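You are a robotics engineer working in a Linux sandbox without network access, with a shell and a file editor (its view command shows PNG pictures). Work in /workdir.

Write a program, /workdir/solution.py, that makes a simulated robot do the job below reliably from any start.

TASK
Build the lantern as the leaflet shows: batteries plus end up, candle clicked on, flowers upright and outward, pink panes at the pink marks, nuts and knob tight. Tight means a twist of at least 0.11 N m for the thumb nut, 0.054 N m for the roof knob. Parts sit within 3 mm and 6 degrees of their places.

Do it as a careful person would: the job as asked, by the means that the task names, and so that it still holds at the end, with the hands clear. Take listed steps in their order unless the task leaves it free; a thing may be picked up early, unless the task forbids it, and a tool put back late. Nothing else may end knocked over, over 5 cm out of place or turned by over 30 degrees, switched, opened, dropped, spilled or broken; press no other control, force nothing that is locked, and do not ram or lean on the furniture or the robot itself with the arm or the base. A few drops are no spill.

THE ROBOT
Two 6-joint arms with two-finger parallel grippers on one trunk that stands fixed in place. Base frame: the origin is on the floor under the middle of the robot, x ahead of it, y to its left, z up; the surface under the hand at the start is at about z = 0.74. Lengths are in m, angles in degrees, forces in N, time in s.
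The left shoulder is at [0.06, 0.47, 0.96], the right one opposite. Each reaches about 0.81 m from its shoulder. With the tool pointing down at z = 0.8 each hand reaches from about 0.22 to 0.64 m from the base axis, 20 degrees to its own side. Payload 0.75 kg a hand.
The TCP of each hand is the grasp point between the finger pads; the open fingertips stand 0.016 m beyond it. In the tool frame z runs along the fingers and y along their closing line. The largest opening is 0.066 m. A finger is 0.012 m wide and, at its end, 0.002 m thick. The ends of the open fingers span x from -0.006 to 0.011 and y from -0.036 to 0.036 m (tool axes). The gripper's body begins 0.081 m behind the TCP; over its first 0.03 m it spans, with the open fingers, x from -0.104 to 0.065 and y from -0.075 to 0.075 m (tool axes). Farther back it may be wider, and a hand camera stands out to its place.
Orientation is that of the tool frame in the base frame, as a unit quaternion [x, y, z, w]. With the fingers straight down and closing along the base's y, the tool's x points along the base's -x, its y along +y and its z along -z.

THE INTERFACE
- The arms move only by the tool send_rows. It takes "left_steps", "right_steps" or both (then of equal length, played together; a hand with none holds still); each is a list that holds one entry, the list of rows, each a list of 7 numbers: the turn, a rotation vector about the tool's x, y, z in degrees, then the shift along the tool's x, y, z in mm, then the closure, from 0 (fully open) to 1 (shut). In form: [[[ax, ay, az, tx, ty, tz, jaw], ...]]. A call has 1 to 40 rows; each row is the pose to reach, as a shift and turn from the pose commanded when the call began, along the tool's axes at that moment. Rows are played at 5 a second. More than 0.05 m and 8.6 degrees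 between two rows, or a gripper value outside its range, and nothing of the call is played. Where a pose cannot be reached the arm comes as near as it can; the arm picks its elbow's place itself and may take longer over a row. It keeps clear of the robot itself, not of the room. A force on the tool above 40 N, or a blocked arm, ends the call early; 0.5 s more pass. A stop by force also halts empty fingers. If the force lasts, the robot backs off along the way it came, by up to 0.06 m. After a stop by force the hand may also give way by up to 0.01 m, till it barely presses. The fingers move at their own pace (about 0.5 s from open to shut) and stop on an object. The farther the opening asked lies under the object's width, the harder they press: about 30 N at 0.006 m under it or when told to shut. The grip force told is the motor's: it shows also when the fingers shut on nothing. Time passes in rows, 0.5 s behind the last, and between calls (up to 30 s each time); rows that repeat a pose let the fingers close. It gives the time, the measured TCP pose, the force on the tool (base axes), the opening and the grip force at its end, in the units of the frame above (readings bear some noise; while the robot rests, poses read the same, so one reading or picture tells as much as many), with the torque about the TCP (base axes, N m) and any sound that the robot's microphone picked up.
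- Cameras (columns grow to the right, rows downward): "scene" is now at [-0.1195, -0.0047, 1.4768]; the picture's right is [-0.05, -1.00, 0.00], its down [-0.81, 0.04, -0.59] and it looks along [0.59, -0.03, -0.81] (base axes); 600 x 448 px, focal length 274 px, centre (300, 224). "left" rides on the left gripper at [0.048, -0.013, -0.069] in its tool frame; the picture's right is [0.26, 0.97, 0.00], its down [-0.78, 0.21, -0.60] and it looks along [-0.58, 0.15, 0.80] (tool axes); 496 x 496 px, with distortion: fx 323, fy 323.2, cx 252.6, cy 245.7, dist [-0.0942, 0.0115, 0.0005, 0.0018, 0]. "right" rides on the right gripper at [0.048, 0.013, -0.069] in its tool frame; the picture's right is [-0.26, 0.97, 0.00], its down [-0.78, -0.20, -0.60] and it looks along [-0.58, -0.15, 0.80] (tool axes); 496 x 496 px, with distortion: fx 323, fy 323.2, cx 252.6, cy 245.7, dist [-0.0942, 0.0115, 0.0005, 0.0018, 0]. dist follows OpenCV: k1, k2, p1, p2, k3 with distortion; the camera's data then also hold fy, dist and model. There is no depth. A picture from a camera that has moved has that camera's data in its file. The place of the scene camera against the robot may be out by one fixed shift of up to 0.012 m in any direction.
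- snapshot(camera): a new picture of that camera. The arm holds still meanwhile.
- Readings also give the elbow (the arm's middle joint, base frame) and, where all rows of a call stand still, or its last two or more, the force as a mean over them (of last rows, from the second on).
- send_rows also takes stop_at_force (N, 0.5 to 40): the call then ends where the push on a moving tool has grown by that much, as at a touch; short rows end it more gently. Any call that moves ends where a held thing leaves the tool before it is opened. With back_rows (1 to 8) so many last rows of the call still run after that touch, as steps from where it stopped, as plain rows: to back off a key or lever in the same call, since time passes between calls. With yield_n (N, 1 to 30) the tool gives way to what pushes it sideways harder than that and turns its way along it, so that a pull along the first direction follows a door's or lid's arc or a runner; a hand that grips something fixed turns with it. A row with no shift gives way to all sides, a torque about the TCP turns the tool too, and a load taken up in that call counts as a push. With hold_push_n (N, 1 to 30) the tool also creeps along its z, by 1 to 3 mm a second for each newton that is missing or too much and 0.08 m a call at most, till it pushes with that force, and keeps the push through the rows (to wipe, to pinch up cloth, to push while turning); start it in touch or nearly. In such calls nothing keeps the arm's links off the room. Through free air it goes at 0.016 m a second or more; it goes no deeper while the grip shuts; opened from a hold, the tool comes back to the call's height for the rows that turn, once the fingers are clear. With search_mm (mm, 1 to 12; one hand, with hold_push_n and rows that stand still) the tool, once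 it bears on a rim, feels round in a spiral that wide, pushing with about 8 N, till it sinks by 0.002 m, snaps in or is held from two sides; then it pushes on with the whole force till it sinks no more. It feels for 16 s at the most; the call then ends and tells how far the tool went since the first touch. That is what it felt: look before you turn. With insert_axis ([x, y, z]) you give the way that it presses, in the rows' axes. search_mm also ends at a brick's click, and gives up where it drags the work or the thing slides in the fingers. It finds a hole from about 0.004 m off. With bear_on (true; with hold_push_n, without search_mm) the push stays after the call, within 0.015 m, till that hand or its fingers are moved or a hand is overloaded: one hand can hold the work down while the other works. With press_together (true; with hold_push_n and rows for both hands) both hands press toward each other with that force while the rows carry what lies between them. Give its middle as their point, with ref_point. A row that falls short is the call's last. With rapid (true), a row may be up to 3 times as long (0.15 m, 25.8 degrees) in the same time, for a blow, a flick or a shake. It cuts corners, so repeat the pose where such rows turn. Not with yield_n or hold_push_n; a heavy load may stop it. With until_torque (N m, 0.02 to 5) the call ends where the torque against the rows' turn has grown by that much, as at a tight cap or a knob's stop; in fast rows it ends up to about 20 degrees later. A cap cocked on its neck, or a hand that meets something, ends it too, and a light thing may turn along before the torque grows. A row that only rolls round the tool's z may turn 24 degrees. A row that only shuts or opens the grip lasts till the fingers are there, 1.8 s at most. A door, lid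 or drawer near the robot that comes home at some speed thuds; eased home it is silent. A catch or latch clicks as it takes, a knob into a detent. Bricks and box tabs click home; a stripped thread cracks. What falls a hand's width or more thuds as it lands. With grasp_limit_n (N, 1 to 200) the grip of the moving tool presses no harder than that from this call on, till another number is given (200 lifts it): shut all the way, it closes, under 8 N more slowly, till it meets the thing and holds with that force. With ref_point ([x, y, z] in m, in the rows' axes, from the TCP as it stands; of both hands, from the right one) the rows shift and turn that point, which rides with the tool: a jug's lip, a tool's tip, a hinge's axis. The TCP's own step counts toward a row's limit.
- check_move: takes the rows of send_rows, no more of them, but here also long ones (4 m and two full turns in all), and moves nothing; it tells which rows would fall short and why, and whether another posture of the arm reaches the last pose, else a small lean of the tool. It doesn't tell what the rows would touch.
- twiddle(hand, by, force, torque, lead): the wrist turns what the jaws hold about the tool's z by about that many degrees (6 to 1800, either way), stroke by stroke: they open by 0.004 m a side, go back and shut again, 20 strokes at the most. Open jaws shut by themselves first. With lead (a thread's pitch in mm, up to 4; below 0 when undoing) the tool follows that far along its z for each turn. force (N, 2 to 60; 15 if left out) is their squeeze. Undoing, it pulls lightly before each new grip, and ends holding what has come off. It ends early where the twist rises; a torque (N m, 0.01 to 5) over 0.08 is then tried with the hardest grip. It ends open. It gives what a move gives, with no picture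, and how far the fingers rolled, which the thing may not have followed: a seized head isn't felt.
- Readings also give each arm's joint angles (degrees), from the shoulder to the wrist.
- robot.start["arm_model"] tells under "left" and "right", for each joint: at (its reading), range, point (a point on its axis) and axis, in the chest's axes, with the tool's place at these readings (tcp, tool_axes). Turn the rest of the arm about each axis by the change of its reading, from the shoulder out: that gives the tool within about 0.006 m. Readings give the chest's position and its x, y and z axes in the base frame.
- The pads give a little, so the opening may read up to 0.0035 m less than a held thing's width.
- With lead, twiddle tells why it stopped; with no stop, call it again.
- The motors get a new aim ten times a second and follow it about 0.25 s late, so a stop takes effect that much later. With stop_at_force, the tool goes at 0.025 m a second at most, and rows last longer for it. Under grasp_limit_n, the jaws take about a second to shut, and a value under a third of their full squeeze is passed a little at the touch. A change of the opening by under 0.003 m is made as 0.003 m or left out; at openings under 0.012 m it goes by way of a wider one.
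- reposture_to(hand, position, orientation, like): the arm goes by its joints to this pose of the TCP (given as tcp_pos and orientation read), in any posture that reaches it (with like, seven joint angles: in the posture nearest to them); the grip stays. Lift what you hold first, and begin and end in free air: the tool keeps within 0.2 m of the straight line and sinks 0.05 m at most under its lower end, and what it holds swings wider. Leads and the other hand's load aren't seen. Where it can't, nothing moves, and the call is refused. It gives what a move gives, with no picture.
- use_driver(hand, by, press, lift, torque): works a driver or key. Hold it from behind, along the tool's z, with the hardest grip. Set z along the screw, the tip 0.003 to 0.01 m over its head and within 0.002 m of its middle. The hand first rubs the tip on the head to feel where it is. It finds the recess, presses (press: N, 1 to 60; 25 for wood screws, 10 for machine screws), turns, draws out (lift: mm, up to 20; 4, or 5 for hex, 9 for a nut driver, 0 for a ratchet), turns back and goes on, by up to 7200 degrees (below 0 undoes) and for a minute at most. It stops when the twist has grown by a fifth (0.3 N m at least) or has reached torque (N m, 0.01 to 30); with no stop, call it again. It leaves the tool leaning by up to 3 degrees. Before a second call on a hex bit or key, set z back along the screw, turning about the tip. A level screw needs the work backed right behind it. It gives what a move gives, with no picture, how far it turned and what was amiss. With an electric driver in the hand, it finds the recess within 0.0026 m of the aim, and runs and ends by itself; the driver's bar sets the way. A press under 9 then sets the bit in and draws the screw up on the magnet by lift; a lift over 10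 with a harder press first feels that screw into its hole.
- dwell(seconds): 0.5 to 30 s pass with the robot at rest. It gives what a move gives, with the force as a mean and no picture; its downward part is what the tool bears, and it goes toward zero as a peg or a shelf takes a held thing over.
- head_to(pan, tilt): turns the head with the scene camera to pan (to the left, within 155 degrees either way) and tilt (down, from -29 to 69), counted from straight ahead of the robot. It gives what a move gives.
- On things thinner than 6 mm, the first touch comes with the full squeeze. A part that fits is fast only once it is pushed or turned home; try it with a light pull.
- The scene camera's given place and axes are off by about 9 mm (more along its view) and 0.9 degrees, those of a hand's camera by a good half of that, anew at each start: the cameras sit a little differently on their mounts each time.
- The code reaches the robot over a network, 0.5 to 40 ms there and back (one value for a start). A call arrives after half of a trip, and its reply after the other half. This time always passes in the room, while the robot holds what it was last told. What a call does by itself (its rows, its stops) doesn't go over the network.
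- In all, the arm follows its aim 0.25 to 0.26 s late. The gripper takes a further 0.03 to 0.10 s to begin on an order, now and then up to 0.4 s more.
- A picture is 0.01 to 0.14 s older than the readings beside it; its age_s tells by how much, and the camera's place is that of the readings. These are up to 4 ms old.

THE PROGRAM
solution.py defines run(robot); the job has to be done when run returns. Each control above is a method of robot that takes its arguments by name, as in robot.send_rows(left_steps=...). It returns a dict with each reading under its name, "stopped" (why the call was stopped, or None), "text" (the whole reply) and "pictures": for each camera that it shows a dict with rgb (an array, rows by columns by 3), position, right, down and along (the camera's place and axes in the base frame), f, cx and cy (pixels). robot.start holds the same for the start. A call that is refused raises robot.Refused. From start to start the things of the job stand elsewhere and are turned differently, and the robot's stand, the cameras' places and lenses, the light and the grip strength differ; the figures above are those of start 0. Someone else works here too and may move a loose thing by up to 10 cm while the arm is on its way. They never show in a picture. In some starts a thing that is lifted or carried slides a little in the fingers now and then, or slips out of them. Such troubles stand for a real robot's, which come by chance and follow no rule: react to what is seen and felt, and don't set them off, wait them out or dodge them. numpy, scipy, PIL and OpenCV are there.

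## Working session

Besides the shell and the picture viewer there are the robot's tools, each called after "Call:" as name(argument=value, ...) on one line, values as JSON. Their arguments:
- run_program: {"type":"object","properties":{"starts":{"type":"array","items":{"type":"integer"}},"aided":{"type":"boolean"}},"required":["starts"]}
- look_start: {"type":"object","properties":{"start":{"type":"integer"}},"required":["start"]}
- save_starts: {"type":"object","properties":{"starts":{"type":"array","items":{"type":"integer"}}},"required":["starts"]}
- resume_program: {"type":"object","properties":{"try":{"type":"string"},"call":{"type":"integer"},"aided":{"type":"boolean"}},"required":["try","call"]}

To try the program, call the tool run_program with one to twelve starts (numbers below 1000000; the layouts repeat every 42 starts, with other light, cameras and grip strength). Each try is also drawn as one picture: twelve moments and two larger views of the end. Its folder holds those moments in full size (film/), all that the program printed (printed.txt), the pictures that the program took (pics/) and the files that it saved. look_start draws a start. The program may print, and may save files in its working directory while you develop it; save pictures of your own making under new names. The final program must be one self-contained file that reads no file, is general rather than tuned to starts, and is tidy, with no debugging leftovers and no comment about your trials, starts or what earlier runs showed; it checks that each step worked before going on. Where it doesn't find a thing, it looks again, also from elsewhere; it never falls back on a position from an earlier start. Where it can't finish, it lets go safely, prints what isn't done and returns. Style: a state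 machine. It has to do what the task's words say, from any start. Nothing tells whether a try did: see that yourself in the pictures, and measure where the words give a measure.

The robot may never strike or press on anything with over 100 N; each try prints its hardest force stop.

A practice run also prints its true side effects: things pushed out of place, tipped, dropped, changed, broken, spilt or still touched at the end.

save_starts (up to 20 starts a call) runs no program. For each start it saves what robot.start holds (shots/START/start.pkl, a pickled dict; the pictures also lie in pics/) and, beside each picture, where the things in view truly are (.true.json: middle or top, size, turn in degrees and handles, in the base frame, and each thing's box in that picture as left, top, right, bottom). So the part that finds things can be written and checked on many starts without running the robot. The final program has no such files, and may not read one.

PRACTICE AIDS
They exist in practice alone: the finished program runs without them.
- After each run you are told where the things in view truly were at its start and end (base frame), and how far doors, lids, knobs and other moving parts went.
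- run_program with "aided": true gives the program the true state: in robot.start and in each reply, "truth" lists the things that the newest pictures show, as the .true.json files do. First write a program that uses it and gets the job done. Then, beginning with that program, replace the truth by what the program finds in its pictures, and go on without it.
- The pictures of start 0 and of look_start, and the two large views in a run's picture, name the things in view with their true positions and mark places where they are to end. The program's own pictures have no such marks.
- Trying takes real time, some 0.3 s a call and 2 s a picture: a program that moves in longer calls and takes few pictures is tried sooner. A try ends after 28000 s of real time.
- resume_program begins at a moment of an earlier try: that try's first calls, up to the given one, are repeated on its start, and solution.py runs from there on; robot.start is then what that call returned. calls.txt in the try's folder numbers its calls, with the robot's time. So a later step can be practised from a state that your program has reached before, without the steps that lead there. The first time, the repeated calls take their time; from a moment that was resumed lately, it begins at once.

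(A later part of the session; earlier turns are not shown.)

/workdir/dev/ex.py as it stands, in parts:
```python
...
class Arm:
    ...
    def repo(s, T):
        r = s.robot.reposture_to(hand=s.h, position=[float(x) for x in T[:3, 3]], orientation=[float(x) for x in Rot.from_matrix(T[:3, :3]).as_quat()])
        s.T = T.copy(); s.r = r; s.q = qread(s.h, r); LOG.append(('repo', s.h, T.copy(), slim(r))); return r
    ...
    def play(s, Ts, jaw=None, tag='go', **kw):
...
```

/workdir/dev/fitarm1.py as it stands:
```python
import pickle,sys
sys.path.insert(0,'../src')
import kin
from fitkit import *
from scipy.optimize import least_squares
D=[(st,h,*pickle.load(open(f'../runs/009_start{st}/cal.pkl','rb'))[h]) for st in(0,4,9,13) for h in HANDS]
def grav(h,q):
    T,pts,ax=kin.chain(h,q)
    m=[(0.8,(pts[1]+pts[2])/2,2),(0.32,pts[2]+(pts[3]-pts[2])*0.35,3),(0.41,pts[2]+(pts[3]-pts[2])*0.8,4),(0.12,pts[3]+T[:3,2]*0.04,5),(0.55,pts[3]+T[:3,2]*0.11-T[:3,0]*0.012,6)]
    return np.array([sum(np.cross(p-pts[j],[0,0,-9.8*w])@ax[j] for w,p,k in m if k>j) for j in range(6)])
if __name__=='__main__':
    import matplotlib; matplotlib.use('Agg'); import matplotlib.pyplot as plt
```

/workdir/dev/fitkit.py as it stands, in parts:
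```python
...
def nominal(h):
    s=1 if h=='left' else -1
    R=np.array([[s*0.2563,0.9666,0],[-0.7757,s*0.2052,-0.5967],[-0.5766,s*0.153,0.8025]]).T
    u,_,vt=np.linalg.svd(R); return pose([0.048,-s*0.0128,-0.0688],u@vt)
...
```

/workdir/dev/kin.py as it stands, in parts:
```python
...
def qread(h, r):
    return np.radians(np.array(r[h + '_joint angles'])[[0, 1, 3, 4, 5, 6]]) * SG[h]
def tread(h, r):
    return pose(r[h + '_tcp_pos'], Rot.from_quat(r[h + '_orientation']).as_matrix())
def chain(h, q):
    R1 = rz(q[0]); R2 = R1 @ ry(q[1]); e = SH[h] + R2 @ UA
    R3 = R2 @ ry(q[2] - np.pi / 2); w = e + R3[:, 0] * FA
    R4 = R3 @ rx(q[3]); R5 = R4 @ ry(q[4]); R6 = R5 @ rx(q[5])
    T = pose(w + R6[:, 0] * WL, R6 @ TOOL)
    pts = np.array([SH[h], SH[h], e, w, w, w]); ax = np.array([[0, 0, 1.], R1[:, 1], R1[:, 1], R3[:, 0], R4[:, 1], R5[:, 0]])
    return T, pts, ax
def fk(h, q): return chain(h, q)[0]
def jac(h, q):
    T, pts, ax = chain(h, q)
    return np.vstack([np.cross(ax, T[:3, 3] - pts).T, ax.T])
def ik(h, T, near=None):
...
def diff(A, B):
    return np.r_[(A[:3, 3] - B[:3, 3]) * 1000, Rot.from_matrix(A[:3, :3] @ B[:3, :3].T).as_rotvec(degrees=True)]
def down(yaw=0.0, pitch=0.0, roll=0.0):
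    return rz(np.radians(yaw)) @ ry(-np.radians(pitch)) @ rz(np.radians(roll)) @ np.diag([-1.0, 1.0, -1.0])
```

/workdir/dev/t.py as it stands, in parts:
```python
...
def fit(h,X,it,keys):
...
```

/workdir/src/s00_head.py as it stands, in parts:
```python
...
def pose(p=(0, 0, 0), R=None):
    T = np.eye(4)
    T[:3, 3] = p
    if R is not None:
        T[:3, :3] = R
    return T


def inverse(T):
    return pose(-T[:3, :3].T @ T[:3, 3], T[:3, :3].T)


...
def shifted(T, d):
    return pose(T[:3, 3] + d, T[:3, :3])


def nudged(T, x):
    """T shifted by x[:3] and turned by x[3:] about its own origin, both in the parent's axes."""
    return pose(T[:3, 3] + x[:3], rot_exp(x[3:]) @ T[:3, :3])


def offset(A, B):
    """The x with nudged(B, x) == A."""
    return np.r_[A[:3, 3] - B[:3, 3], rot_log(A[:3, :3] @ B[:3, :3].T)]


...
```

```bash
cd /workdir/dev; cat > t2.py <<'EOF'
from t import *
for st,h,X,it in D:
    P,a,b=fit(h,X,it,['off','ts','tt','bs','bt'])
    print(st,h,'off',np.degrees(P['off']).round(2),'bs',(P['bs']*1e3).round(1),'bt',np.degrees(P['bt']).round(2),'ts',(P['ts']*1e3).round(1),'tt',np.degrees(P['tt']).round(2))
st,h,X,it=D[0]
for st,h,X,it in D[:2]:
  for i in it[:8]:
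    r=i['r']; T=kin.fk(h,i['q']); Tr=kin.tread(h,r)
    print(r['chest position'],r['chest axes'][0],r['chest axes'][2],(offset(Tr,T)*[1e3,1e3,1e3,57,57,57]).round(2),(np.array(r[h+'_elbow'])-kin.chain(h,i['q'])[1][2]).round(4)*1e3,(offset(inverse(Tr)@i['told'],nominal(h))*[1e3,1e3,1e3,57,57,57]).round(2))
EOF
python t2.py
```

```text
0 left off [ 1.42  0.39  0.04 -3.98  2.49 -0.27] bs [ 8.5  2.6 -0.5] bt [-0.37 -0.38] ts [ 0.2  0.1 -1.3] tt [ 0.01  0.   -0.01]
0 right off [-0.5   0.76 -0.06  1.67  1.04 -0.64] bs [ 3.6 -1.9 -0. ] bt [ 0.33 -0.54] ts [ 0.1  0.4 -1.6] tt [ 0.1  -0.01 -0.03]
4 left off [ 0.06  0.17  0.21 -0.13 -0.16  0.01] bs [ 0.5 -0.   0.5] bt [-0.09 -0.16] ts [ 0.1  0.  -0.9] tt [ 0.02 -0.05  0.  ]
4 right off [-1.49 -0.18 -0.48  4.96 -1.74 -3.5 ] bs [-7.8 -5.4 -0.2] bt [0.3  0.38] ts [ 0.1  0.4 -0.9] tt [ 0.01 -0.1  -0.14]
9 left off [ 0.2   0.86  0.06 -0.78  0.25  0.14] bs [ 1.3  0.5 -0.3] bt [-0.14 -0.88] ts [ 0.1  0.1 -1.1] tt [ 0.05 -0.1   0.01]
9 right off [ 0.79  0.65  0.03 -2.62  0.04  0.77] bs [ 0.7  2.2 -0. ] bt [-0.02 -0.55] ts [ 0.2  0.3 -1.3] tt [ 0.1  -0.22  0.03]
13 left off [-0.84  0.4   0.03  2.75  0.44 -0.15] bs [ 1.6 -1.8  1. ] bt [ 0.05 -0.23] ts [-0.   0.  -0.5] tt [ 0.03  0.01 -0.01]
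13 right off [ 1.17  0.5  -0.18 -3.51  0.03 -0.3 ] bs [-0.3  2.2  0.1] bt [-0.05 -0.31] ts [-0.   0.3 -1.2] tt [ 0.08 -0.05 -0.01]
[0.0001, -0.0001, 0.96] [1.0, 0.0, 0.0] [0.0, 0.0, 1.0] [-0.36 -0.13 -0.03  0.03  0.01 -0.1 ] [0.2 0.2 0.1] [ 0.22 -0.85  0.04  0.04 -0.11  0.07]
[0.0001, -0.0001, 0.96] [1.0, 0.0, 0.0] [0.0, 0.0, 1.0] [ 0.27  0.45 -0.36  0.05  0.05  0.17] [-0.4  0.1  0.4] [ 0.41 -0.92 -0.45 -0.01 -0.11  0.12]
[0.0001, -0.0001, 0.96] [1.0, 0.0, 0.0] [0.0, 0.0, 1.0] [-0.23 -0.52  0.73 -0.13 -0.01  0.06] [-0.2 -0.2  0.5] [0.46 0.67 0.01 0.11 0.03 0.13]
[0.0001, -0.0001, 0.96] [1.0, 0.0, 0.0] [0.0, 0.0, 1.0] [ 0.11 -0.19  0.72 -0.   -0.    0.08] [0.3 0.4 0.3] [ 0.57  0.23  0.31  0.01 -0.    0.12]
[0.0001, -0.0001, 0.96] [1.0, 0.0, 0.0] [0.0, 0.0, 1.0] [ 0.34  0.37  0.08 -0.05  0.03  0.13] [ 0.5  0.5 -0.2] [-1.02 -0.64 -0.16 -0.04 -0.06  0.1 ]
[0.0001, -0.0001, 0.96] [1.0, 0.0, 0.0] [0.0, 0.0, 1.0] [-0.17 -0.04  0.67 -0.04  0.12  0.08] [0.2 0.5 0.5] [-0.17 -0.84 -0.13  0.03 -0.1   0.16]
[0.0001, -0.0001, 0.96] [1.0, 0.0, 0.0] [0.0, 0.0, 1.0] [-0.39  0.14 -0.07  0.1   0.03  0.04] [-0.2  0.1 -0.1] [-0.63 -1.18  0.03 -0.04 -0.08  0.08]
[0.0001, -0.0001, 0.96] [1.0, 0.0, 0.0] [0.0, 0.0, 1.0] [ 0.31 -0.15  0.58 -0.07 -0.06  0.01] [0.2 0.1 0.5] [ 0.41  0.53  0.18  0.08 -0.02  0.05]
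[0.0001, -0.0001, 0.96] [1.0, 0.0, 0.0] [0.0, 0.0, 1.0] [-0.01  0.04  0.15 -0.01  0.01 -0.06] [0.  0.4 0.4] [-0.73 -0.19  0.45 -0.01  0.1   0.01]
[0.0001, -0.0001, 0.96] [1.0, 0.0, 0.0] [0.0, 0.0, 1.0] [-0.18  0.05  0.21 -0.11 -0.    0.02] [ 0.1  0.4 -0.1] [-0.63 -0.62  0.62 -0.16 -0.15  0.03]
[0.0001, -0.0001, 0.96] [1.0, 0.0, 0.0] [0.0, 0.0, 1.0] [ 0.24 -0.03 -0.33 -0.05  0.02 -0.09] [ 0.2  0.3 -0.6] [-0.4   0.26  0.78  0.11  0.03  0.08]
[0.0001, -0.0001, 0.96] [1.0, 0.0, 0.0] [0.0, 0.0, 1.0] [-0.02 -0.46 -0.63 -0.08  0.12 -0.05] [0.3 0.3 0.1] [-0.16  0.33  0.4   0.08  0.02  0.03]
[0.0001, -0.0001, 0.96] [1.0, 0.0, 0.0] [0.0, 0.0, 1.0] [ 0.09  0.06  0.58 -0.05 -0.05 -0.07] [-0.1 -0.1 -0.5] [-0.6  -0.01  0.49  0.06  0.13  0.  ]
[0.0001, -0.0001, 0.96] [1.0, 0.0, 0.0] [0.0, 0.0, 1.0] [ 0.28  0.03  0.09  0.03  0.04 -0.11] [ 0.3  0.4 -0.2] [ 0.33 -0.22  0.34  0.14 -0.07  0.01]
[0.0001, -0.0001, 0.96] [1.0, 0.0, 0.0] [0.0, 0.0, 1.0] [ 0.31 -0.28 -0.25 -0.1   0.06 -0.11] [ 0.   0.2 -0.4] [-0.87  0.28  0.35 -0.1   0.1   0.03]
[0.0001, -0.0001, 0.96] [1.0, 0.0, 0.0] [0.0, 0.0, 1.0] [-0.25  0.05  0.13  0.12 -0.01 -0.03] [ 0.3 -0.7 -0.3] [ 0.01 -0.37  0.49 -0.01 -0.05  0.06]
```

```bash
cd /workdir/dev; cat > t2.py <<'EOF'
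from t import *
from scipy.optimize import least_squares
def fuse(h,i,w):
    r=i['r'];q0=kin.qread(h,r);Tr=kin.tread(h,r)
    def res(q):
        T,pts,_=kin.chain(h,q);e=offset(T,Tr)
        return np.r_[(q-q0)/np.radians(0.03)*w[0],e[:3]/3e-4*w[1],e[3:]/1e-3*w[2],(pts[2]-r[h+'_elbow'])/3e-4*w[3]]
    return least_squares(res,q0).x
for name in('joint','tcp','told','fuse','fuse2'):
    o=[]
    for st,h,X,it in D:
        if name=='joint': qs=[i['q'] for i in it]
        if name=='tcp': qs=[kin.ik(h,kin.tread(h,i['r']),i['q']) for i in it]
        if name=='told':
            Xt=nudged(nominal(h),np.mean([offset(inverse(kin.fk(h,i['q']))@i['told'],nominal(h)) for i in it],0))
            qs=[kin.ik(h,i['told']@inverse(Xt),i['q']) for i in it]
            print(h,(offset(Xt,nominal(h))*[1e3,1e3,1e3,57,57,57]).round(2), np.std([offset(inverse(kin.fk(h,i['q']))@i['told'],Xt)*[1e3,1e3,1e3,57,57,57] for i in it],0).round(2))
        if name=='fuse': qs=[fuse(h,i,(1,1,1,1)) for i in it]
        if name=='fuse2': qs=[fuse(h,i,(1,3,1,0)) for i in it]
        o.append('%.2f/%.2f'%fit(h,X,[dict(i,q=q) for i,q in zip(it,qs)],['off','ts','tt','bs','bt'])[1:])
    print(name,*o)
print(it[0]['told'],it[0]['r']['text'])
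EOF
python t2.py; cat ../runs/009_start0/pics/0[1]*left.json | head -50 | tr -d '\n '
```

```text
joint 0.46/0.07 0.42/0.08 0.34/0.06 0.39/0.09 0.30/0.06 0.38/0.07 0.37/0.07 0.37/0.08
tcp 0.34/0.07 0.35/0.08 0.25/0.06 0.34/0.09 0.25/0.06 0.29/0.08 0.26/0.07 0.34/0.08
left [-0.14  0.12 -0.19 -0.01 -0.04  0.04] [0.73 0.91 0.4  0.07 0.07 0.06]
right [-0.43 -0.04  0.43 -0.04 -0.05  0.1 ] [0.32 0.48 0.35 0.08 0.08 0.04]
left [-0.13  0.15 -0.09 -0.01 -0.03 -0.06] [0.6  0.65 0.33 0.07 0.07 0.05]
right [-0.34 -0.11  0.14  0.01 -0.05  0.04] [0.37 0.34 0.33 0.07 0.09 0.04]
left [-0.21  0.13 -0.2   0.03 -0.05 -0.1 ] [0.66 0.95 0.4  0.06 0.04 0.04]
right [-0.28 -0.17  0.53  0.01 -0.04 -0.05] [0.33 0.39 0.34 0.05 0.05 0.03]
left [-0.29  0.19 -0.31  0.03 -0.06 -0.04] [0.8  0.74 0.39 0.09 0.11 0.06]
right [-0.35 -0.19  0.18 -0.04 -0.04 -0.  ] [0.53 0.44 0.32 0.11 0.1  0.05]
told 0.33/0.05 0.36/0.07 0.24/0.04 0.33/0.08 0.23/0.04 0.30/0.06 0.29/0.06 0.34/0.07
fuse 0.36/0.06 0.35/0.07 0.25/0.05 0.33/0.09 0.24/0.05 0.31/0.07 0.27/0.06 0.32/0.07
fuse2 0.34/0.06 0.35/0.07 0.24/0.05 0.33/0.09 0.24/0.05 0.29/0.07 0.25/0.06 0.33/0.07
[[ 0.837 -0.548  0.005  0.414]
 [-0.538 -0.824 -0.179 -0.033]
 [ 0.102  0.147 -0.984  1.03 ]
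 [ 0.     0.     0.     1.   ]] t: 152.4
left_tcp_pos: [0.281, 0.3996, 1.0764]
left_orientation: [-0.002, 1.0, 0.002, -0.007]
left_ft_force: [3.3, -1.8, 1.3]
left_mean force: [3.75, -1.6, 1.3]
left_wrist_torque: [0.0, -0.15, 0.03]
left_finger_gap: 0.066
left_grasp_force: 0.2
left_joint angles: [17.7, -23.4, 0.0, 110.1, 0.0, 94.1, 17.8]
left_elbow: [-0.0008, 0.49, 1.2592]
right_tcp_pos: [0.415, -0.0467, 0.9473]
right_orientation: [0.776, 0.58, 0.244, -0.041]
right_ft_force: [-5.5, -4.9, 0.8]
right_mean force: [-4.53, -4.95, -0.55]
right_wrist_torque: [-0.19, 0.05, -0.02]
right_finger_gap: 0.066
right_grasp_force: 0.1
right_joint angles: [50.8, 22.8, 0.0, 84.8, -3.0, 43.8, 158.9]
right_elbow: [0.1681, -0.337, 1.2129]
right joints allow a turn about the tool's z of: [10.0, -330.0]
chest position: [0.0, -0.0, 0.96]
chest axes: [[1.0, 0.0, 0.0], [0.0, 1.0, 0.0], [0.0, 0.0, 1.0]]
head pan, tilt: [-4.7, 57.4]
{"position":[0.4932,0.0548,1.0496],"right":[0.3715,-0.9019,0.2202],"down":[-0.8778,-0.2641,0.3995],"along":[-0.3022,-0.3417,-0.8899],"f":323.0,"cx":252.6,"cy":245.7,"fy":323.2,"dist":[-0.0942,0.0115,0.0005,0.0018,0],"model":"radial","age_s":0.047}{"position":[0.4832,0.0578,1.0157],"right":[0.0964,-0.9319,0.3497],"down":[-0.9806,-0.0287,0.1938],"along":[-0.1705,-0.3616,-0.9167],"f":323.0,"cx":252.6,"cy":245.7,"fy":323.2,"dist":[-0.0942,0.0115,0.0005,0.0018,0],"model":"radial","age_s":0.023}{"position":[0.359,-0.0644,1.0653],"right":[-0.5841,0.6695,-0.459],"down":[0.3586,0.7202,0.5939],"along":[0.7281,0.1823,-0.6607],"f":323.0,"cx":252.6,"cy":245.7,"fy":323.2,"dist":[-0.0942,0.0115,0.0005,0.0018,0],"model":"radial","age_s":0.047}{"position":[0.5057,0.0166,1.0255],"right":[-0.9677,-0.2164,-0.1289],"down":[-0.2085,0.9753,-0.0719],"along":[0.1413,-0.0428,-0.9891],"f":323.0,"cx":252.6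,"cy":245.7,"fy":323.2,"dist":[-0.0942,0.0115,0.0005,0.0018,0],"model":"radial","age_s":0.041}
```

```bash
cd /workdir/dev; cat > t2.py <<'EOF'
from t import *
from scipy.optimize import least_squares
for st,h,X,it in D:
    for name,src in(('tcp',[kin.tread(h,i['r']) for i in it]),('joint',[kin.fk(h,i['q']) for i in it])):
        def res(x): return np.concatenate([offset(shifted(T,x[:3])@nudged(nominal(h),x[3:]),i['told'])*[1e3,1e3,1e3,57,57,57] for T,i in zip(src,it)])
        s=least_squares(res,np.zeros(9)); print(st,h,name,(s.x[:6]*1e3).round(2),np.degrees(s.x[6:]).round(2),s.fun.reshape(-1,6).std(0).round(2))
EOF
python t2.py
```

```text
0 left tcp [ 1.07 -0.37 -0.09 -0.21  0.13 -0.54] [ 0.02 -0.01  0.08] [0.15 0.11 0.15 0.04 0.05 0.05]
0 left joint [ 1.14 -0.39 -0.08 -0.22  0.12 -0.67] [-0.01 -0.04  0.04] [0.26 0.22 0.42 0.05 0.04 0.05]
0 right tcp [ 0.31 -0.06 -0.96 -0.25 -0.17 -0.45] [-0.03  0.01  0.03] [0.13 0.13 0.12 0.05 0.05 0.04]
0 right joint [ 0.38 -0.01 -1.32 -0.28 -0.03 -0.86] [-0.04 -0.05  0.1 ] [0.28 0.19 0.36 0.04 0.05 0.03]
4 left tcp [ 0.66 -0.65 -0.02 -0.24  0.15 -0.52] [ 0.01  0.02 -0.02] [0.17 0.21 0.14 0.05 0.05 0.04]
4 left joint [ 0.58 -0.62  0.09 -0.2   0.11 -0.34] [-0.01 -0.03 -0.06] [0.31 0.23 0.3  0.03 0.03 0.05]
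4 right tcp [ 0.23 -0.15 -0.86 -0.16 -0.14 -0.65] [ 0.01 -0.01  0.  ] [0.18 0.16 0.17 0.05 0.05 0.04]
4 right joint [ 0.19 -0.1  -0.88 -0.25 -0.08 -0.68] [ 0.01 -0.06  0.04] [0.25 0.23 0.34 0.04 0.05 0.04]
9 left tcp [ 1.17 -0.33  0.07 -0.3   0.19 -0.44] [ 0.03 -0.01 -0.06] [0.18 0.19 0.18 0.05 0.05 0.05]
9 left joint [ 1.12 -0.38  0.12 -0.31  0.14 -0.5 ] [ 0.03 -0.05 -0.1 ] [0.23 0.23 0.29 0.05 0.04 0.05]
9 right tcp [ 0.4   0.01 -1.26 -0.17 -0.16 -0.73] [-0.   -0.01 -0.09] [0.16 0.16 0.14 0.04 0.06 0.05]
9 right joint [ 0.29 -0.07 -1.17 -0.15 -0.14 -0.59] [ 0.01 -0.04 -0.05] [0.2  0.19 0.34 0.05 0.04 0.03]
13 left tcp [-0.86 -0.76 -0.05 -0.05  0.08 -0.44] [0.04 0.   0.01] [0.18 0.21 0.12 0.04 0.04 0.04]
13 left joint [-0.8  -0.72 -0.01 -0.22  0.06 -0.32] [ 0.03 -0.06 -0.04] [0.22 0.19 0.33 0.05 0.05 0.04]
13 right tcp [-0.15 -0.23 -0.92 -0.19 -0.08 -0.54] [-0.02  0.01 -0.04] [0.18 0.14 0.15 0.05 0.05 0.05]
13 right joint [-0.21 -0.15 -1.11 -0.29 -0.06 -0.77] [-0.04 -0.04 -0.  ] [0.23 0.24 0.31 0.05 0.04 0.05]
```

```bash
cd /workdir/dev; cat ../runs/006_start4/solution.py; cat > t2.py <<'EOF'
from fitarm1 import *
for st,h,X,it in D:
    E=np.array([np.degrees(kin.ik(h,kin.tread(h,i['r']),i['q'])-kin.ik(h,i['cmd'],i['q'])) for i in it])
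    S=np.array([np.sign(i['q']-i['qprev'])*(np.abs(i['q']-i['qprev'])>0.03) for i in it]); Tq=np.array([grav(h,i['q']) for i in it])
    out=[]
    for j in range(6):
        k=S[:,j]!=0; A=np.c_[np.ones(k.sum()),S[k,j]] if j in(0,5,2) else np.c_[Tq[k,j],S[k,j]]
        c=np.linalg.lstsq(A,E[k,j],rcond=None)[0]; out.append('%5.2f %5.2f (%.2f)'%(*c,(E[k,j]-A@c).std()))
    print(st,h,' | '.join(out))
EOF
python t2.py
```

```text
import sys; sys.path.insert(0, '/workdir/dev')
from ex import *
def run(robot):
    A = Arm(robot, 'right'); h = 'right'
    print(robot.check_move(right_steps=[[[0,0,0,0,0,-10,0],[0,0,0,-600,0,0,0]]])['text'])
    def show(tag):
        r = A.r; print(tag, 'err', diff(tread(h, r), A.T), 'dq', np.degrees(ik(h, tread(h, r), A.q) - ik(h, A.T, A.q)), r[h + '_ft_force'], r.get(h + '_mean force'), r[h + '_wrist_torque'], r['t'])
    T0 = pose([0.35, -0.25, 0.98], down())
    r = A.repo(T0); print(r['text']); show('repo')
    A.go(T0); show('hold')
    q0 = ik(h, T0)
    for j in range(6):
        for d in [0.2,0.4,0.6,0.8,1.0,1.2,1.4,2,1.8,1.6,1.4,1.2,1.0,0.8,0.6,0.4,0.2,0,-2,0]:
            q = q0.copy(); q[j] += np.radians(d); A.go(fk(h, q), hold=2); show(f'j{j} {d}')
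    save()
0 left  0.02 -0.07 (0.08) |  0.17 -0.87 (0.19) |  0.53 -0.32 (0.35) |  0.50 -0.16 (0.19) |  0.56 -0.17 (0.23) |  0.06 -0.25 (0.22)
0 right  0.02 -0.11 (0.10) |  0.16 -0.82 (0.16) |  0.54 -0.29 (0.31) |  0.50 -0.12 (0.16) |  0.04 -0.13 (0.18) | -0.03 -0.17 (0.24)
4 left  0.02 -0.08 (0.10) |  0.15 -0.91 (0.23) |  0.73 -0.50 (0.44) |  0.46 -0.15 (0.22) | -0.07 -0.24 (0.29) |  0.05 -0.15 (0.29)
4 right -0.01 -0.11 (0.12) |  0.16 -0.77 (0.19) |  0.50 -0.42 (0.36) |  0.78 -0.14 (0.19) |  0.51 -0.19 (0.23) | -0.02 -0.22 (0.25)
9 left  0.02 -0.10 (0.10) |  0.18 -0.89 (0.24) |  0.37 -0.42 (0.39) |  0.86 -0.12 (0.20) |  0.69 -0.08 (0.27) | -0.02 -0.26 (0.21)
9 right -0.00 -0.06 (0.08) |  0.17 -0.81 (0.16) |  0.43 -0.44 (0.32) |  0.57 -0.17 (0.13) |  0.74 -0.17 (0.24) | -0.04 -0.13 (0.17)
13 left  0.02 -0.08 (0.14) |  0.15 -0.88 (0.28) |  0.62 -0.41 (0.55) |  0.90 -0.13 (0.21) |  0.12 -0.11 (0.31) |  0.06 -0.19 (0.25)
13 right  0.01 -0.09 (0.11) |  0.17 -0.81 (0.23) |  0.46 -0.39 (0.45) |  0.45 -0.10 (0.17) |  0.48 -0.15 (0.28) |  0.09 -0.15 (0.18)
```

```bash
cd /workdir/dev; cat > t2.py <<'EOF'
from fitarm1 import *
L=pickle.load(open('../runs/006_start4/log.pkl','rb'));h='right'
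q0=kin.ik(h,L[1][2])
for j in range(6):
    rows=L[2+20*j:22+20*j]
    c=np.array([np.degrees(kin.ik(h,l[2],q0)-q0) for l in rows]); r=np.array([np.degrees(kin.ik(h,kin.tread(h,l[3]),q0)-q0) for l in rows])
    print(j,'cmd ',' '.join('%5.2f'%x for x in c[:,j])); print(j,'read',' '.join('%5.2f'%x for x in r[:,j]))
    if j in(0,4): 
        for k in(1,2): print(' ',k,'rd',' '.join('%5.2f'%x for x in r[:,k]))
print(L[3][3]['t']-L[2][3]['t'])
EOF
python t2.py
```

```text
0 cmd   0.20  0.40  0.60  0.80  1.00  1.20  1.40  2.00  1.80  1.60  1.40  1.20  1.00  0.80  0.60  0.40  0.20  0.00 -2.00  0.00
0 read  0.05  0.06  0.29  0.64  0.81  1.02  1.19  1.86  1.86  1.86  1.51  1.43  1.21  0.99  0.76  0.58  0.33 -0.06 -2.02 -0.30
  1 rd  1.18  1.17  1.19  1.14  1.06  1.14  1.12  1.02  1.02  1.01  1.02  1.03  1.01  1.04  0.97  0.95  0.94  0.97  0.88  0.96
  2 rd  0.30  0.32  0.31  0.29  0.38  0.31  0.28  0.41  0.41  0.39  0.40  0.37  0.37  0.34  0.41  0.36  0.39  0.33  0.38  0.32
1 cmd   0.20  0.40  0.60  0.80  1.00  1.20  1.40  2.00  1.80  1.60  1.40  1.20  1.00  0.80  0.60  0.40  0.20 -0.00 -2.00 -0.00
1 read  0.90  1.06  1.08  1.07  1.37  1.36  1.95  2.08  2.13  2.12  2.12  2.15  2.15  2.18  2.07  1.87  1.85  1.47 -0.81  0.30
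2 cmd   0.20  0.40  0.60  0.80  1.00  1.20  1.40  2.00  1.80  1.60  1.40  1.20  1.00  0.80  0.60  0.40  0.20 -0.00 -2.00 -0.00
2 read  0.32  0.65  0.64  0.89  1.20  1.59  1.60  2.14  2.14  2.07  2.10  2.04  1.68  1.54  1.40  1.20  0.95  0.71 -1.30  0.30
3 cmd   0.20  0.40  0.60  0.80  1.00  1.20  1.40  2.00  1.80  1.60  1.40  1.20  1.00  0.80  0.60  0.40  0.20  0.00 -2.00  0.00
3 read  0.01 -0.09  0.74  0.65  0.65  0.98  1.24  1.74  1.74  1.57  1.57  1.40  0.81  0.81  0.81  0.81  0.27  0.10 -1.75 -0.28
4 cmd   0.20  0.40  0.60  0.80  1.00  1.20  1.40  2.00  1.80  1.60  1.40  1.20  1.00  0.80  0.60  0.40  0.20 -0.00 -2.00 -0.00
4 read  0.17  0.38  0.47  0.52  0.72  0.70  1.56  1.54  1.54  1.69  1.36  1.36  1.37  1.07  0.73  0.74  0.39  0.42 -1.84 -0.47
  1 rd  0.52  0.55  0.54  0.55  0.47  0.46  0.52  0.52  0.50  0.48  0.51  0.51  0.53  0.52  0.50  0.52  0.56  0.58  0.58  0.53
  2 rd  0.34  0.27  0.28  0.29  0.43  0.46  0.37  0.40  0.41  0.45  0.42  0.42  0.39  0.38  0.39  0.38  0.35  0.30  0.36  0.42
5 cmd   0.20  0.40  0.60  0.80  1.00  1.20  1.40  2.00  1.80  1.60  1.40  1.20  1.00  0.80  0.60  0.40  0.20  0.00 -2.00  0.00
5 read -0.11  0.09  0.31  0.55  0.91  0.92  0.91  1.76  1.79  1.83  1.66  1.54  1.54  0.96  0.88  0.92  0.94 -0.11 -1.99 -0.06
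1.0999999999999996
```

```bash
cd /workdir/dev
cat > t2.py <<'EOF'
from fitarm1 import *
for st,h,X,it in D:
    Q=np.array([kin.ik(h,kin.tread(h,i['r']),i['q']) for i in it])
    E=np.array([q-kin.ik(h,i['cmd'],q) for i,q in zip(it,Q)])
    W=np.array([kin.jac(h,q).T@np.r_[i['r'][h+'_mean force'],i['r'][h+'_wrist_torque']] for i,q in zip(it,Q)])
    Tq=np.array([grav(h,q) for q in Q]); out=[]
    for j in range(6):
        A=np.c_[E[:,j],Tq[:,j] if j else np.ones(len(E))]
        c=np.linalg.lstsq(A,W[:,j],rcond=None)[0]; out.append('%6.1f %5.2f (%.2f/%.2f)'%(*c,(W[:,j]-A@c).std(),W[:,j].std()))
    print(st,h,' | '.join(out))
EOF
python t2.py
```

```text
0 left -100.5  0.00 (0.57/0.60) |  -12.9  0.13 (0.57/0.61) |  152.3 -0.45 (1.65/2.07) |    3.2 -0.09 (0.10/0.10) |  -65.2 -0.26 (1.79/1.82) |    2.7 -0.06 (0.04/0.05)
0 right  -13.9  0.00 (0.38/0.38) |  -12.8  0.09 (0.45/0.49) |  203.7 -0.49 (1.44/2.08) |    3.3  0.31 (0.08/0.10) |  -94.1  0.47 (1.59/1.64) |    5.1 -0.29 (0.03/0.04)
4 left  -34.8  0.02 (0.47/0.48) |  -21.8  0.16 (0.60/0.70) |  147.0 -0.51 (1.32/2.15) |    5.6  0.01 (0.10/0.11) | -157.0 -0.67 (1.50/1.82) |    2.9 -0.43 (0.03/0.04)
4 right   -8.8  0.04 (0.33/0.33) |  -19.1  0.11 (0.55/0.62) |  180.3 -0.44 (1.39/2.16) |    0.4  0.35 (0.11/0.12) | -122.3  0.99 (1.45/1.59) |    0.2 -0.07 (0.03/0.03)
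9 left  -50.2 -0.01 (0.57/0.58) |  -22.7  0.17 (0.63/0.73) |  174.9 -0.36 (1.58/2.34) |   -5.0 -0.12 (0.10/0.11) | -107.0  0.47 (1.90/1.97) |    2.8  0.03 (0.03/0.04)
9 right   -3.8 -0.02 (0.37/0.37) |  -21.2  0.12 (0.57/0.65) |  184.9 -0.36 (1.61/2.32) |    3.7  0.44 (0.10/0.13) | -100.2  1.71 (1.69/1.76) |    1.4 -0.30 (0.03/0.04)
13 left  -36.1  0.01 (0.49/0.50) |  -13.0  0.13 (0.61/0.65) |   90.6 -0.34 (1.74/2.04) |    3.1 -0.08 (0.08/0.08) |  -97.6 -0.82 (1.61/1.70) |    1.0 -0.37 (0.03/0.03)
13 right    1.4 -0.03 (0.38/0.38) |  -17.6  0.10 (0.52/0.58) |  135.8 -0.28 (1.70/2.17) |    9.3  0.28 (0.09/0.11) |  -65.8  0.82 (1.62/1.66) |    1.8  0.48 (0.03/0.03)
```

```bash
cd /workdir/dev; cat > t2.py <<'EOF'
from fitarm1 import *
for st,h,X,it in D[2:4]:
  for i in it[:16]:
    q=kin.ik(h,kin.tread(h,i['r']),i['q']); E=np.degrees(q-kin.ik(h,i['cmd'],q)); J=kin.jac(h,q); F=np.array(i['r'][h+'_mean force']); M=np.array(i['r'][h+'_wrist_torque'])
    print('E',E.round(2),'F',F.round(1),'JvF',(J[:3].T@F).round(2),'JwM',(J[3:].T@M).round(2),np.sign(i['q']-i['qprev']).astype(int))
EOF
python t2.py
```

```text
E [0.06 0.35 0.96 0.15 0.4  0.35] F [-4.6  4.  -0.1] JvF [-0.16 -0.05  1.61  0.2   0.9   0.  ] JwM [-0.14  0.14  0.14  0.09  0.18  0.08] [-1  1 -1 -1 -1 -1]
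E [ 0.14  0.37  1.22 -0.11 -0.34  0.18] F [-9.3  8.1 -3.1] JvF [-0.92  1.53  2.71  0.17  2.5  -0.  ] JwM [ 0.08 -0.17 -0.17 -0.08 -0.19 -0.03] [-1  1 -1  1  1 -1]
E [ 0.18  1.99  0.53 -0.38 -0.09 -0.19] F [ 5.4 -6.7 -0.4] JvF [-0.35  0.38 -1.27 -0.07 -1.63 -0.  ] JwM [-0.01 -0.16 -0.16 -0.06 -0.16 -0.03] [-1 -1  1  1  1  1]
E [-0.04  1.83  0.67  0.02 -0.13 -0.41] F [ 6.8 -8.2 -0.8] JvF [-0.36  0.22 -2.31  0.07 -1.77  0.  ] JwM [ 0.05  0.11  0.11 -0.09  0.12 -0.06] [-1 -1  1  1 -1  1]
E [ 0.18  0.66  0.6  -0.19  0.04  0.09] F [-4.4  7.3 -1.9] JvF [ 0.36  0.78  1.85  0.    1.7  -0.  ] JwM [ 0.03  0.09  0.09  0.03  0.1  -0.  ] [-1  1 -1 -1  1 -1]
E [-0.01  2.31 -0.14  0.7   0.35 -0.28] F [ 9.4 -7.2 -0.8] JvF [ 1.01  0.29 -2.2  -0.07 -1.87  0.  ] JwM [-0.1   0.12  0.12  0.1   0.14  0.08] [ 1 -1  1 -1 -1 -1]
E [-0.11  1.74  0.88  0.01 -0.51 -0.23] F [ 7.3 -7.6 -0.9] JvF [ 0.62  0.42 -2.04 -0.08 -1.84  0.  ] JwM [ 0.07 -0.18 -0.18  0.02 -0.19  0.01] [-1 -1  1  1  1  1]
E [ 0.21  1.66  0.32 -0.6   0.22  0.72] F [ 5.5 -6.5 -0.8] JvF [-0.16  0.5  -1.84  0.05 -1.16 -0.  ] JwM [ 0.01  0.09  0.09 -0.03  0.09 -0.02] [-1 -1  1  1 -1  1]
E [-0.16  0.37  0.76  0.09  0.06  0.14] F [-6.9  7.6 -2.1] JvF [ 0.15  1.13  2.82 -0.07  2.09  0.  ] JwM [-0.06 -0.14 -0.14  0.04 -0.14  0.05] [ 1  1 -1 -1  1 -1]
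E [ 0.11  1.89  0.67 -0.38  0.06 -0.2 ] F [-0.6  1.  -3.1] JvF [ 0.13  1.7   1.27 -0.18  0.38  0.  ] JwM [-0.05 -0.15 -0.15 -0.06 -0.16 -0.02] [-1  0 -1  1  1  1]
E [-0.22  1.68  0.53  0.22 -0.12  0.13] F [ 3.7 -4.2 -2.2] JvF [ 0.24  1.31 -0.46 -0.01 -0.6   0.  ] JwM [ 0.08 -0.16 -0.16 -0.04 -0.17 -0.01] [ 1 -1  1 -1 -1 -1]
E [-0.13  0.21  1.11 -0.09 -0.23 -0.01] F [-5.4  5.5 -1.1] JvF [ 0.1   0.61  2.27 -0.02  1.51 -0.  ] JwM [ 0.03 -0.04 -0.04  0.02 -0.03 -0.02] [ 1  1 -1  1  1  1]
E [-0.04  1.82  0.29 -0.53  0.31  0.91] F [ 6.1 -5.7 -1.7] JvF [ 0.55  0.96 -1.45 -0.13 -0.88 -0.  ] JwM [-0.15  0.07  0.07  0.04  0.16  0.05] [ 1 -1  1 -1 -1 -1]
E [ 0.28  0.13  1.36 -0.54 -0.35 -0.12] F [-6.1  9.9 -3. ] JvF [ 0.47  1.35  2.95 -0.13  2.37 -0.  ] JwM [-0.03 -0.16 -0.16 -0.08 -0.17 -0.02] [-1  1 -1  1  1  1]
E [-0.02  0.    1.71  0.12 -0.7   0.15] F [-7.2  9.4 -3. ] JvF [-0.2   1.55  2.76 -0.07  2.35 -0.  ] JwM [-0.03 -0.11 -0.11  0.08 -0.11  0.03] [ 1  1 -1 -1  1 -1]
E [-0.08  2.11  0.26  0.04 -0.05 -0.22] F [ 7.5 -9.6  1.2] JvF [ 0.05 -0.35 -2.13 -0.02 -2.44 -0.  ] JwM [ 0.02  0.16  0.16  0.06  0.16 -0.02] [ 1 -1 -1 -1 -1  1]
E [-0.08  0.46  0.7   0.08  0.27  0.05] F [-4.6 -5.4 -0.4] JvF [0.03 0.3  2.05 0.04 1.28 0.  ] JwM [-0.01  0.16  0.16  0.02  0.16  0.01] [ 1  1 -1 -1 -1  1]
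E [ 0.09  0.52  0.86 -0.14 -0.12  0.38] F [-6.9 -6.3 -2.2] JvF [ 0.31  1.09  2.22 -0.02  1.91 -0.  ] JwM [ 0.   -0.05 -0.05 -0.05 -0.05 -0.01] [-1  1 -1  1  1 -1]
E [-0.18  1.83 -0.08  0.09  0.59  0.23] F [6.8 6.8 1.2] JvF [-0.01 -0.29 -2.64 -0.1  -1.82  0.  ] JwM [-0.04  0.17  0.17  0.09  0.18  0.06] [ 1 -1  1 -1 -1 -1]
E [-0.14  0.    1.56 -0.24 -0.22 -0.43] F [-7.7 -5.1 -2.1] JvF [ 0.6   1.01  2.68 -0.21  1.85  0.  ] JwM [-0.09 -0.2  -0.2  -0.07 -0.22 -0.02] [-1  1 -1  1  1  1]
E [-0.24  0.34  0.97  0.19 -0.11 -0.38] F [-6.5 -7.5 -2.2] JvF [ 0.18  1.21  2.37 -0.02  2.03  0.  ] JwM [ 0.01 -0.02 -0.02  0.01 -0.02 -0.01] [ 1  1 -1 -1  1  1]
E [ 0.07  2.23 -0.41 -0.18  0.49  0.05] F [8.3 6.2 0.4] JvF [-0.25 -0.09 -2.18  0.01 -2.07  0.  ] JwM [ 0.   -0.16 -0.16 -0.07 -0.16 -0.03] [-1 -1  1  1  1 -1]
E [-0.15  1.96  0.41 -0.25  0.16 -0.07] F [ 1.9  1.4 -2.4] JvF [-0.15  1.43  0.39 -0.13 -0.37  0.  ] JwM [-0.04 -0.17 -0.17 -0.08 -0.17 -0.02] [ 1 -1  1  1 -1  1]
E [-0.13  1.98 -0.29 -0.05  0.55  0.06] F [7.1 7.2 1. ] JvF [ 0.12 -0.46 -2.8  -0.1  -2.03  0.  ] JwM [ 0.03  0.04  0.04  0.08  0.03 -0.02] [ 1 -1  1 -1 -1 -1]
E [-0.    0.4   0.97  0.01 -0.17 -0.31] F [-3.7 -3.3 -1. ] JvF [ 0.18  0.35  1.29  0.07  1.   -0.  ] JwM [ 0.02  0.16  0.16 -0.05  0.16 -0.03] [-1  1 -1  1  1  1]
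E [-0.36  1.78 -0.22  0.6   0.46 -0.73] F [5.1 6.  0.2] JvF [-0.2  -0.14 -2.31 -0.15 -1.45  0.  ] JwM [-0.01  0.2   0.2   0.03  0.2   0.  ] [ 1 -1  1 -1 -1  1]
E [ 0.01  1.39  0.52  0.12 -0.04 -0.04] F [ 2.8  4.  -2.1] JvF [ 0.21  1.03 -0.59  0.03 -0.81 -0.  ] JwM [ 0.03 -0.17 -0.17 -0.07 -0.17 -0.01] [ 1 -1  1 -1  1 -1]
E [-0.21  1.29  0.08  0.61  0.66 -0.76] F [3.8 6.3 0.4] JvF [ 0.2   0.15 -1.98 -0.12 -1.18  0.  ] JwM [-0.09  0.13  0.13  0.05  0.15  0.06] [ 1 -1  1 -1 -1  1]
E [ 0.04  0.73  0.22 -0.55  0.38  0.2 ] F [-7.  -2.8 -0.7] JvF [ 1.14  0.33  1.89 -0.35  1.42 -0.  ] JwM [-0.04 -0.04 -0.04 -0.08 -0.07 -0.03] [-1  1 -1  1  1  1]
E [-0.13  0.6   0.65  0.12  0.02  0.18] F [-5.6 -5.6 -2.5] JvF [0.09 1.07 2.32 0.03 1.59 0.  ] JwM [ 0.02 -0.14 -0.14  0.07 -0.14 -0.02] [ 1  1 -1 -1  1 -1]
E [-0.05  0.18  0.71  0.27 -0.18 -0.45] F [1.4 2.2 2.4] JvF [ 0.09 -1.35 -1.42 -0.12 -0.62  0.  ] JwM [-0.04  0.18  0.18  0.05  0.18  0.01] [ 1  1  1 -1 -1  1]
E [ 0.23  1.78 -0.04 -0.56  0.45  0.24] F [6.4 6.4 0.6] JvF [-0.04 -0.24 -2.54 -0.   -1.68 -0.  ] JwM [ 0.01  0.17  0.17 -0.    0.17 -0.01] [-1 -1  1  1 -1  1]
```

```bash
cd /workdir; cat > solution.py <<'EOF'
import sys; sys.path.insert(0, '/workdir/dev')
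from ex import *
def run(robot):
    h='right'; A = Arm(robot, h); Arm(robot,'left').repo(pose([0.28, 0.40, 1.08], down()))
    rng=np.random.default_rng(0); out=[]
    F=np.radians([0.15,0.75,0.35,0.25,0.25,0.25])
    for T0 in (pose([0.50, -0.05, 0.98], down(10,55,180)), pose([0.40, -0.2, 0.97], down(60,25,180))):
        A.repo(T0); c=ik(h,T0); q0=c.copy()
        def send(cs):
            Ts=[fk(h,x) for x in cs]; r=A.play(Ts); return ik(h,tread(h,r),cs[-1])
        q=send([c,c]); side=np.zeros(6)
        for scheme in 'CABDEF':
            off=np.radians([0,1.1,0.5,0,0,0])
            for k in range(6):
                qt=ik(h,pose(T0[:3,3]+rng.uniform(-.012,.012,3),Rot.from_rotvec(rng.normal(0,0.02,3)).as_matrix()@T0[:3,:3]),q0)
                for it in range(6):
                    e=qt-q
                    if scheme=='C':
                        c=c+e; q=send([c])
                    elif scheme=='A':
                        mv=np.abs(e)>np.radians([0.08,0.15,0.15,0.2,0.2,0.2]); s=np.sign(e)
                        c=c+mv*(e+(s!=side)*s*F*1.6); side=np.where(mv,s,side); q=send([c])
                    elif scheme in 'BDE':
                        D=np.radians([1,2.2,-1.5,1.5,1.5,1.5])*(1 if scheme!='E' else 1.5); c=qt-off
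                        q=send([c-D,c-D,c] if scheme=='B' else [c-D,c-D]+[c-D*(1-t/4) for t in (1,2,3,4)]); off=off+(q-qt)*(0.7 if it+k else 1)
                    elif scheme=='F':
                        c=qt-off; D=np.radians([0.5,1.6,-0.9,0.9,0.9,0.9])
                        q=send([c+D*a for a in (1,1,-.85,-.85,.7,.7,-.55,-.55,.4,.4,-.25,-.25,0)]); off=off+(q-qt)*(0.7 if it+k else 1)
                    out.append((scheme,k,it,qt.copy(),q.copy(),c.copy(),A.r['t']))
    pickle.dump(out,open('log.pkl','wb'))
EOF
```

```text
(no output)
```

Call:
run_program(starts=[4], aided=true)

```text
start 4: the program crashed; ended at 183 s after 160 calls; force stops 0; side effects: none; picture: runs/010_start4/film.png
truly, at the start (base frame, m): battery holder middle [0.405, -0.15, 0.774], turned -90.0 degrees; battery middle [0.605, -0.13, 0.765], turned 124.0 degrees; battery middle [0.415, -0.339, 0.776], turned -174.0 degrees; corner post middle [0.545, 0.15, 0.811], turned -90.0 degrees; corner post middle [0.545, 0.21, 0.811], turned -90.0 degrees; corner post middle [0.545, 0.27, 0.811], turned -90.0 degrees; corner post middle [0.545, 0.33, 0.811], turned -90.0 degrees; pink flower pane middle [0.553, -0.18, 0.807], turned -90.0 degrees; blue flower pane middle [0.553, -0.31, 0.807], turned -90.0 degrees; pink flower pane middle [0.483, -0.18, 0.807], turned -90.0 degrees; blue flower pane middle [0.483, -0.31, 0.807], turned -90.0 degrees; top frame middle [0.39, 0.3, 0.768], turned -90.0 degrees; lantern roof middle [0.312, 0.159, 0.778], turned -95.0 degrees; candle middle [0.405, -0.245, 0.793], turned 90.0 degrees; thumb nut middle [0.326, -0.091, 0.757], turned -140.0 degrees; thumb nut middle [0.261, -0.213, 0.746], turned 106.0 degrees
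truly, at the end (base frame, m): battery holder middle [0.405, -0.15, 0.774], turned -90.0 degrees; battery middle [0.605, -0.13, 0.765], turned 124.0 degrees; battery middle [0.415, -0.339, 0.776], turned -174.0 degrees; corner post middle [0.545, 0.15, 0.811], turned -90.0 degrees; corner post middle [0.545, 0.21, 0.811], turned -90.0 degrees; corner post middle [0.545, 0.27, 0.811], turned -90.0 degrees; corner post middle [0.545, 0.33, 0.811], turned -90.0 degrees; pink flower pane middle [0.553, -0.18, 0.807], turned -90.0 degrees; blue flower pane middle [0.553, -0.31, 0.807], turned -90.0 degrees; pink flower pane middle [0.483, -0.18, 0.807], turned -90.0 degrees; blue flower pane middle [0.483, -0.31, 0.807], turned -90.0 degrees; top frame middle [0.39, 0.3, 0.768], turned -90.0 degrees; lantern roof middle [0.312, 0.159, 0.778], turned -95.0 degrees; candle middle [0.405, -0.245, 0.793], turned 90.0 degrees; thumb nut middle [0.326, -0.091, 0.757], turned -140.0 degrees; thumb nut middle [0.261, -0.213, 0.746], turned 106.0 degrees
Traceback (most recent call last):
  File "solution.py", line 25, in run
    q=send([c-D,c-D,c] if scheme=='B' else [c-D,c-D]+[c-D*(1-t/4) for t in (1,2,3,4)]); off=off+(q-qt)*(0.7 if it+k else 1)
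  File "solution.py", line 10, in send
    Ts=[fk(h,x) for x in cs]; r=A.play(Ts); return ik(h,tread(h,r),cs[-1])
                                ~~~~~~^^^^
  File "/workdir/dev/ex.py", line 30, in play
    r = s.robot.send_rows(**{s.h + '_steps': [s.rows(c, [jaw] * len(c))]}, **kw)
Refused: row 1 steps farther than a row can; nothing moved
```

```bash
cd /workdir/dev; cat > t2.py <<'EOF'
from kin import *
import pickle,glob
o=pickle.load(open(sorted(glob.glob('../runs/*/log.pkl'))[-1],'rb'));h='right'
n=len(o)//2
for part in(o[:n],o[n:]):
  for s in 'CABDEF':
    E=np.array([diff(fk(h,x[4]),fk(h,x[3])) for x in part if x[0]==s]).reshape(6,6,6)
    Q=np.degrees([x[4]-x[3] for x in part if x[0]==s]).reshape(6,6,6)
    print(s,'xy rms by iter',np.sqrt((E[...,:2]**2).sum(2).mean(0)).round(2),'z',np.sqrt((E[...,2]**2).mean(0)).round(1),'joint rms',np.sqrt((Q[1:,2:]**2).mean((0,1))).round(2))
EOF
python t2.py
```

```text
Traceback (most recent call last):
  File "/workdir/dev/t2.py", line 7, in <module>
    E=np.array([diff(fk(h,x[4]),fk(h,x[3])) for x in part if x[0]==s]).reshape(6,6,6)
                                                             ~^^^
KeyError: 0
```

```bash
cd /workdir; sed -i "s/np.radians(\[1,2.2,-1.5,1.5,1.5,1.5\])\*(1 if scheme!='E' else 1.5)/np.radians([1,2.2,-1.5,1.5,-1.5,-1.5])*(1 if scheme!='E' else -1)/; s/np.radians(\[0.5,1.6,-0.9,0.9,0.9,0.9\])/np.radians([0.5,1.6,-0.9,0.9,-0.9,-0.9])/" solution.py
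```

```text
(no output)
```

Call:
run_program(starts=[4])

```text
start 4: the program ran to its end; ended at 676 s after 437 calls; force stops 0; side effects: none; picture: runs/011_start4/film.png
truly, at the start (base frame, m): battery holder middle [0.405, -0.15, 0.774], turned -90.0 degrees; battery middle [0.605, -0.13, 0.765], turned 124.0 degrees; battery middle [0.415, -0.339, 0.776], turned -174.0 degrees; corner post middle [0.545, 0.15, 0.811], turned -90.0 degrees; corner post middle [0.545, 0.21, 0.811], turned -90.0 degrees; corner post middle [0.545, 0.27, 0.811], turned -90.0 degrees; corner post middle [0.545, 0.33, 0.811], turned -90.0 degrees; pink flower pane middle [0.553, -0.18, 0.807], turned -90.0 degrees; blue flower pane middle [0.553, -0.31, 0.807], turned -90.0 degrees; pink flower pane middle [0.483, -0.18, 0.807], turned -90.0 degrees; blue flower pane middle [0.483, -0.31, 0.807], turned -90.0 degrees; top frame middle [0.39, 0.3, 0.768], turned -90.0 degrees; lantern roof middle [0.312, 0.159, 0.778], turned -95.0 degrees; candle middle [0.405, -0.245, 0.793], turned 90.0 degrees; thumb nut middle [0.326, -0.091, 0.757], turned -140.0 degrees; thumb nut middle [0.261, -0.213, 0.746], turned 106.0 degrees
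truly, at the end (base frame, m): battery holder middle [0.405, -0.15, 0.774], turned -90.0 degrees; battery middle [0.605, -0.13, 0.765], turned 124.0 degrees; battery middle [0.415, -0.339, 0.776], turned -174.0 degrees; corner post middle [0.545, 0.15, 0.811], turned -90.0 degrees; corner post middle [0.545, 0.21, 0.811], turned -90.0 degrees; corner post middle [0.545, 0.27, 0.811], turned -90.0 degrees; corner post middle [0.545, 0.33, 0.811], turned -90.0 degrees; pink flower pane middle [0.553, -0.18, 0.807], turned -90.0 degrees; blue flower pane middle [0.553, -0.31, 0.807], turned -90.0 degrees; pink flower pane middle [0.483, -0.18, 0.807], turned -90.0 degrees; blue flower pane middle [0.483, -0.31, 0.807], turned -90.0 degrees; top frame middle [0.39, 0.3, 0.768], turned -90.0 degrees; lantern roof middle [0.312, 0.159, 0.778], turned -95.0 degrees; candle middle [0.405, -0.245, 0.793], turned 90.0 degrees; thumb nut middle [0.326, -0.091, 0.757], turned -140.0 degrees; thumb nut middle [0.261, -0.213, 0.746], turned 106.0 degrees
```

```bash
cd /workdir/dev; python t2.py
```

```text
C xy rms by iter [2.73 0.81 1.18 1.04 1.23 0.88] z [9.7 3.9 2.7 2.1 1.2 1.2] joint rms [0.07 0.15 0.21 0.35 0.26 0.35]
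A xy rms by iter [2.41 1.66 1.56 0.89 1.35 0.89] z [2.1 1.6 1.1 1.6 2.2 1. ] joint rms [0.06 0.13 0.26 0.43 0.31 0.48]
B xy rms by iter [1.71 1.32 0.93 1.06 0.94 0.99] z [2.3 0.8 0.7 0.5 0.8 1.2] joint rms [0.09 0.15 0.28 0.33 0.28 0.41]
D xy rms by iter [1.76 0.94 0.7  1.18 1.3  0.89] z [1.9 0.7 0.2 0.6 1.1 0.9] joint rms [0.1  0.16 0.22 0.25 0.29 0.27]
E xy rms by iter [1.59 1.06 1.   1.12 0.95 0.7 ] z [3.1 0.5 0.4 0.8 0.8 1.2] joint rms [0.09 0.16 0.25 0.36 0.19 0.35]
F xy rms by iter [1.24 1.43 1.32 1.42 1.25 1.49] z [1.6 2.  1.4 2.1 2.3 1.2] joint rms [0.09 0.23 0.31 0.26 0.19 0.33]
C xy rms by iter [2.77 1.42 1.24 1.48 1.32 0.97] z [5.4 0.8 0.9 1.1 1.5 1.9] joint rms [0.1  0.22 0.22 0.2  0.25 0.25]
A xy rms by iter [2.37 0.84 1.36 0.91 1.09 1.56] z [2.  1.3 1.9 0.7 1.1 1.3] joint rms [0.09 0.14 0.13 0.33 0.17 0.35]
B xy rms by iter [1.6  1.37 1.01 0.65 0.8  1.06] z [1.8 0.7 0.5 1.1 0.7 0.6] joint rms [0.18 0.13 0.25 0.37 0.29 0.43]
D xy rms by iter [1.36 0.7  0.94 0.8  1.   0.84] z [1.5 0.5 0.4 0.4 0.6 0.3] joint rms [0.13 0.16 0.22 0.31 0.19 0.41]
E xy rms by iter [1.38 0.97 0.88 0.9  0.56 0.99] z [0.7 0.6 0.5 0.4 0.6 0.2] joint rms [0.14 0.18 0.26 0.28 0.27 0.28]
F xy rms by iter [1.44 0.79 1.41 0.97 0.9  1.42] z [1.8 0.8 1.3 1.  1.1 1.1] joint rms [0.11 0.12 0.19 0.24 0.25 0.33]
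```

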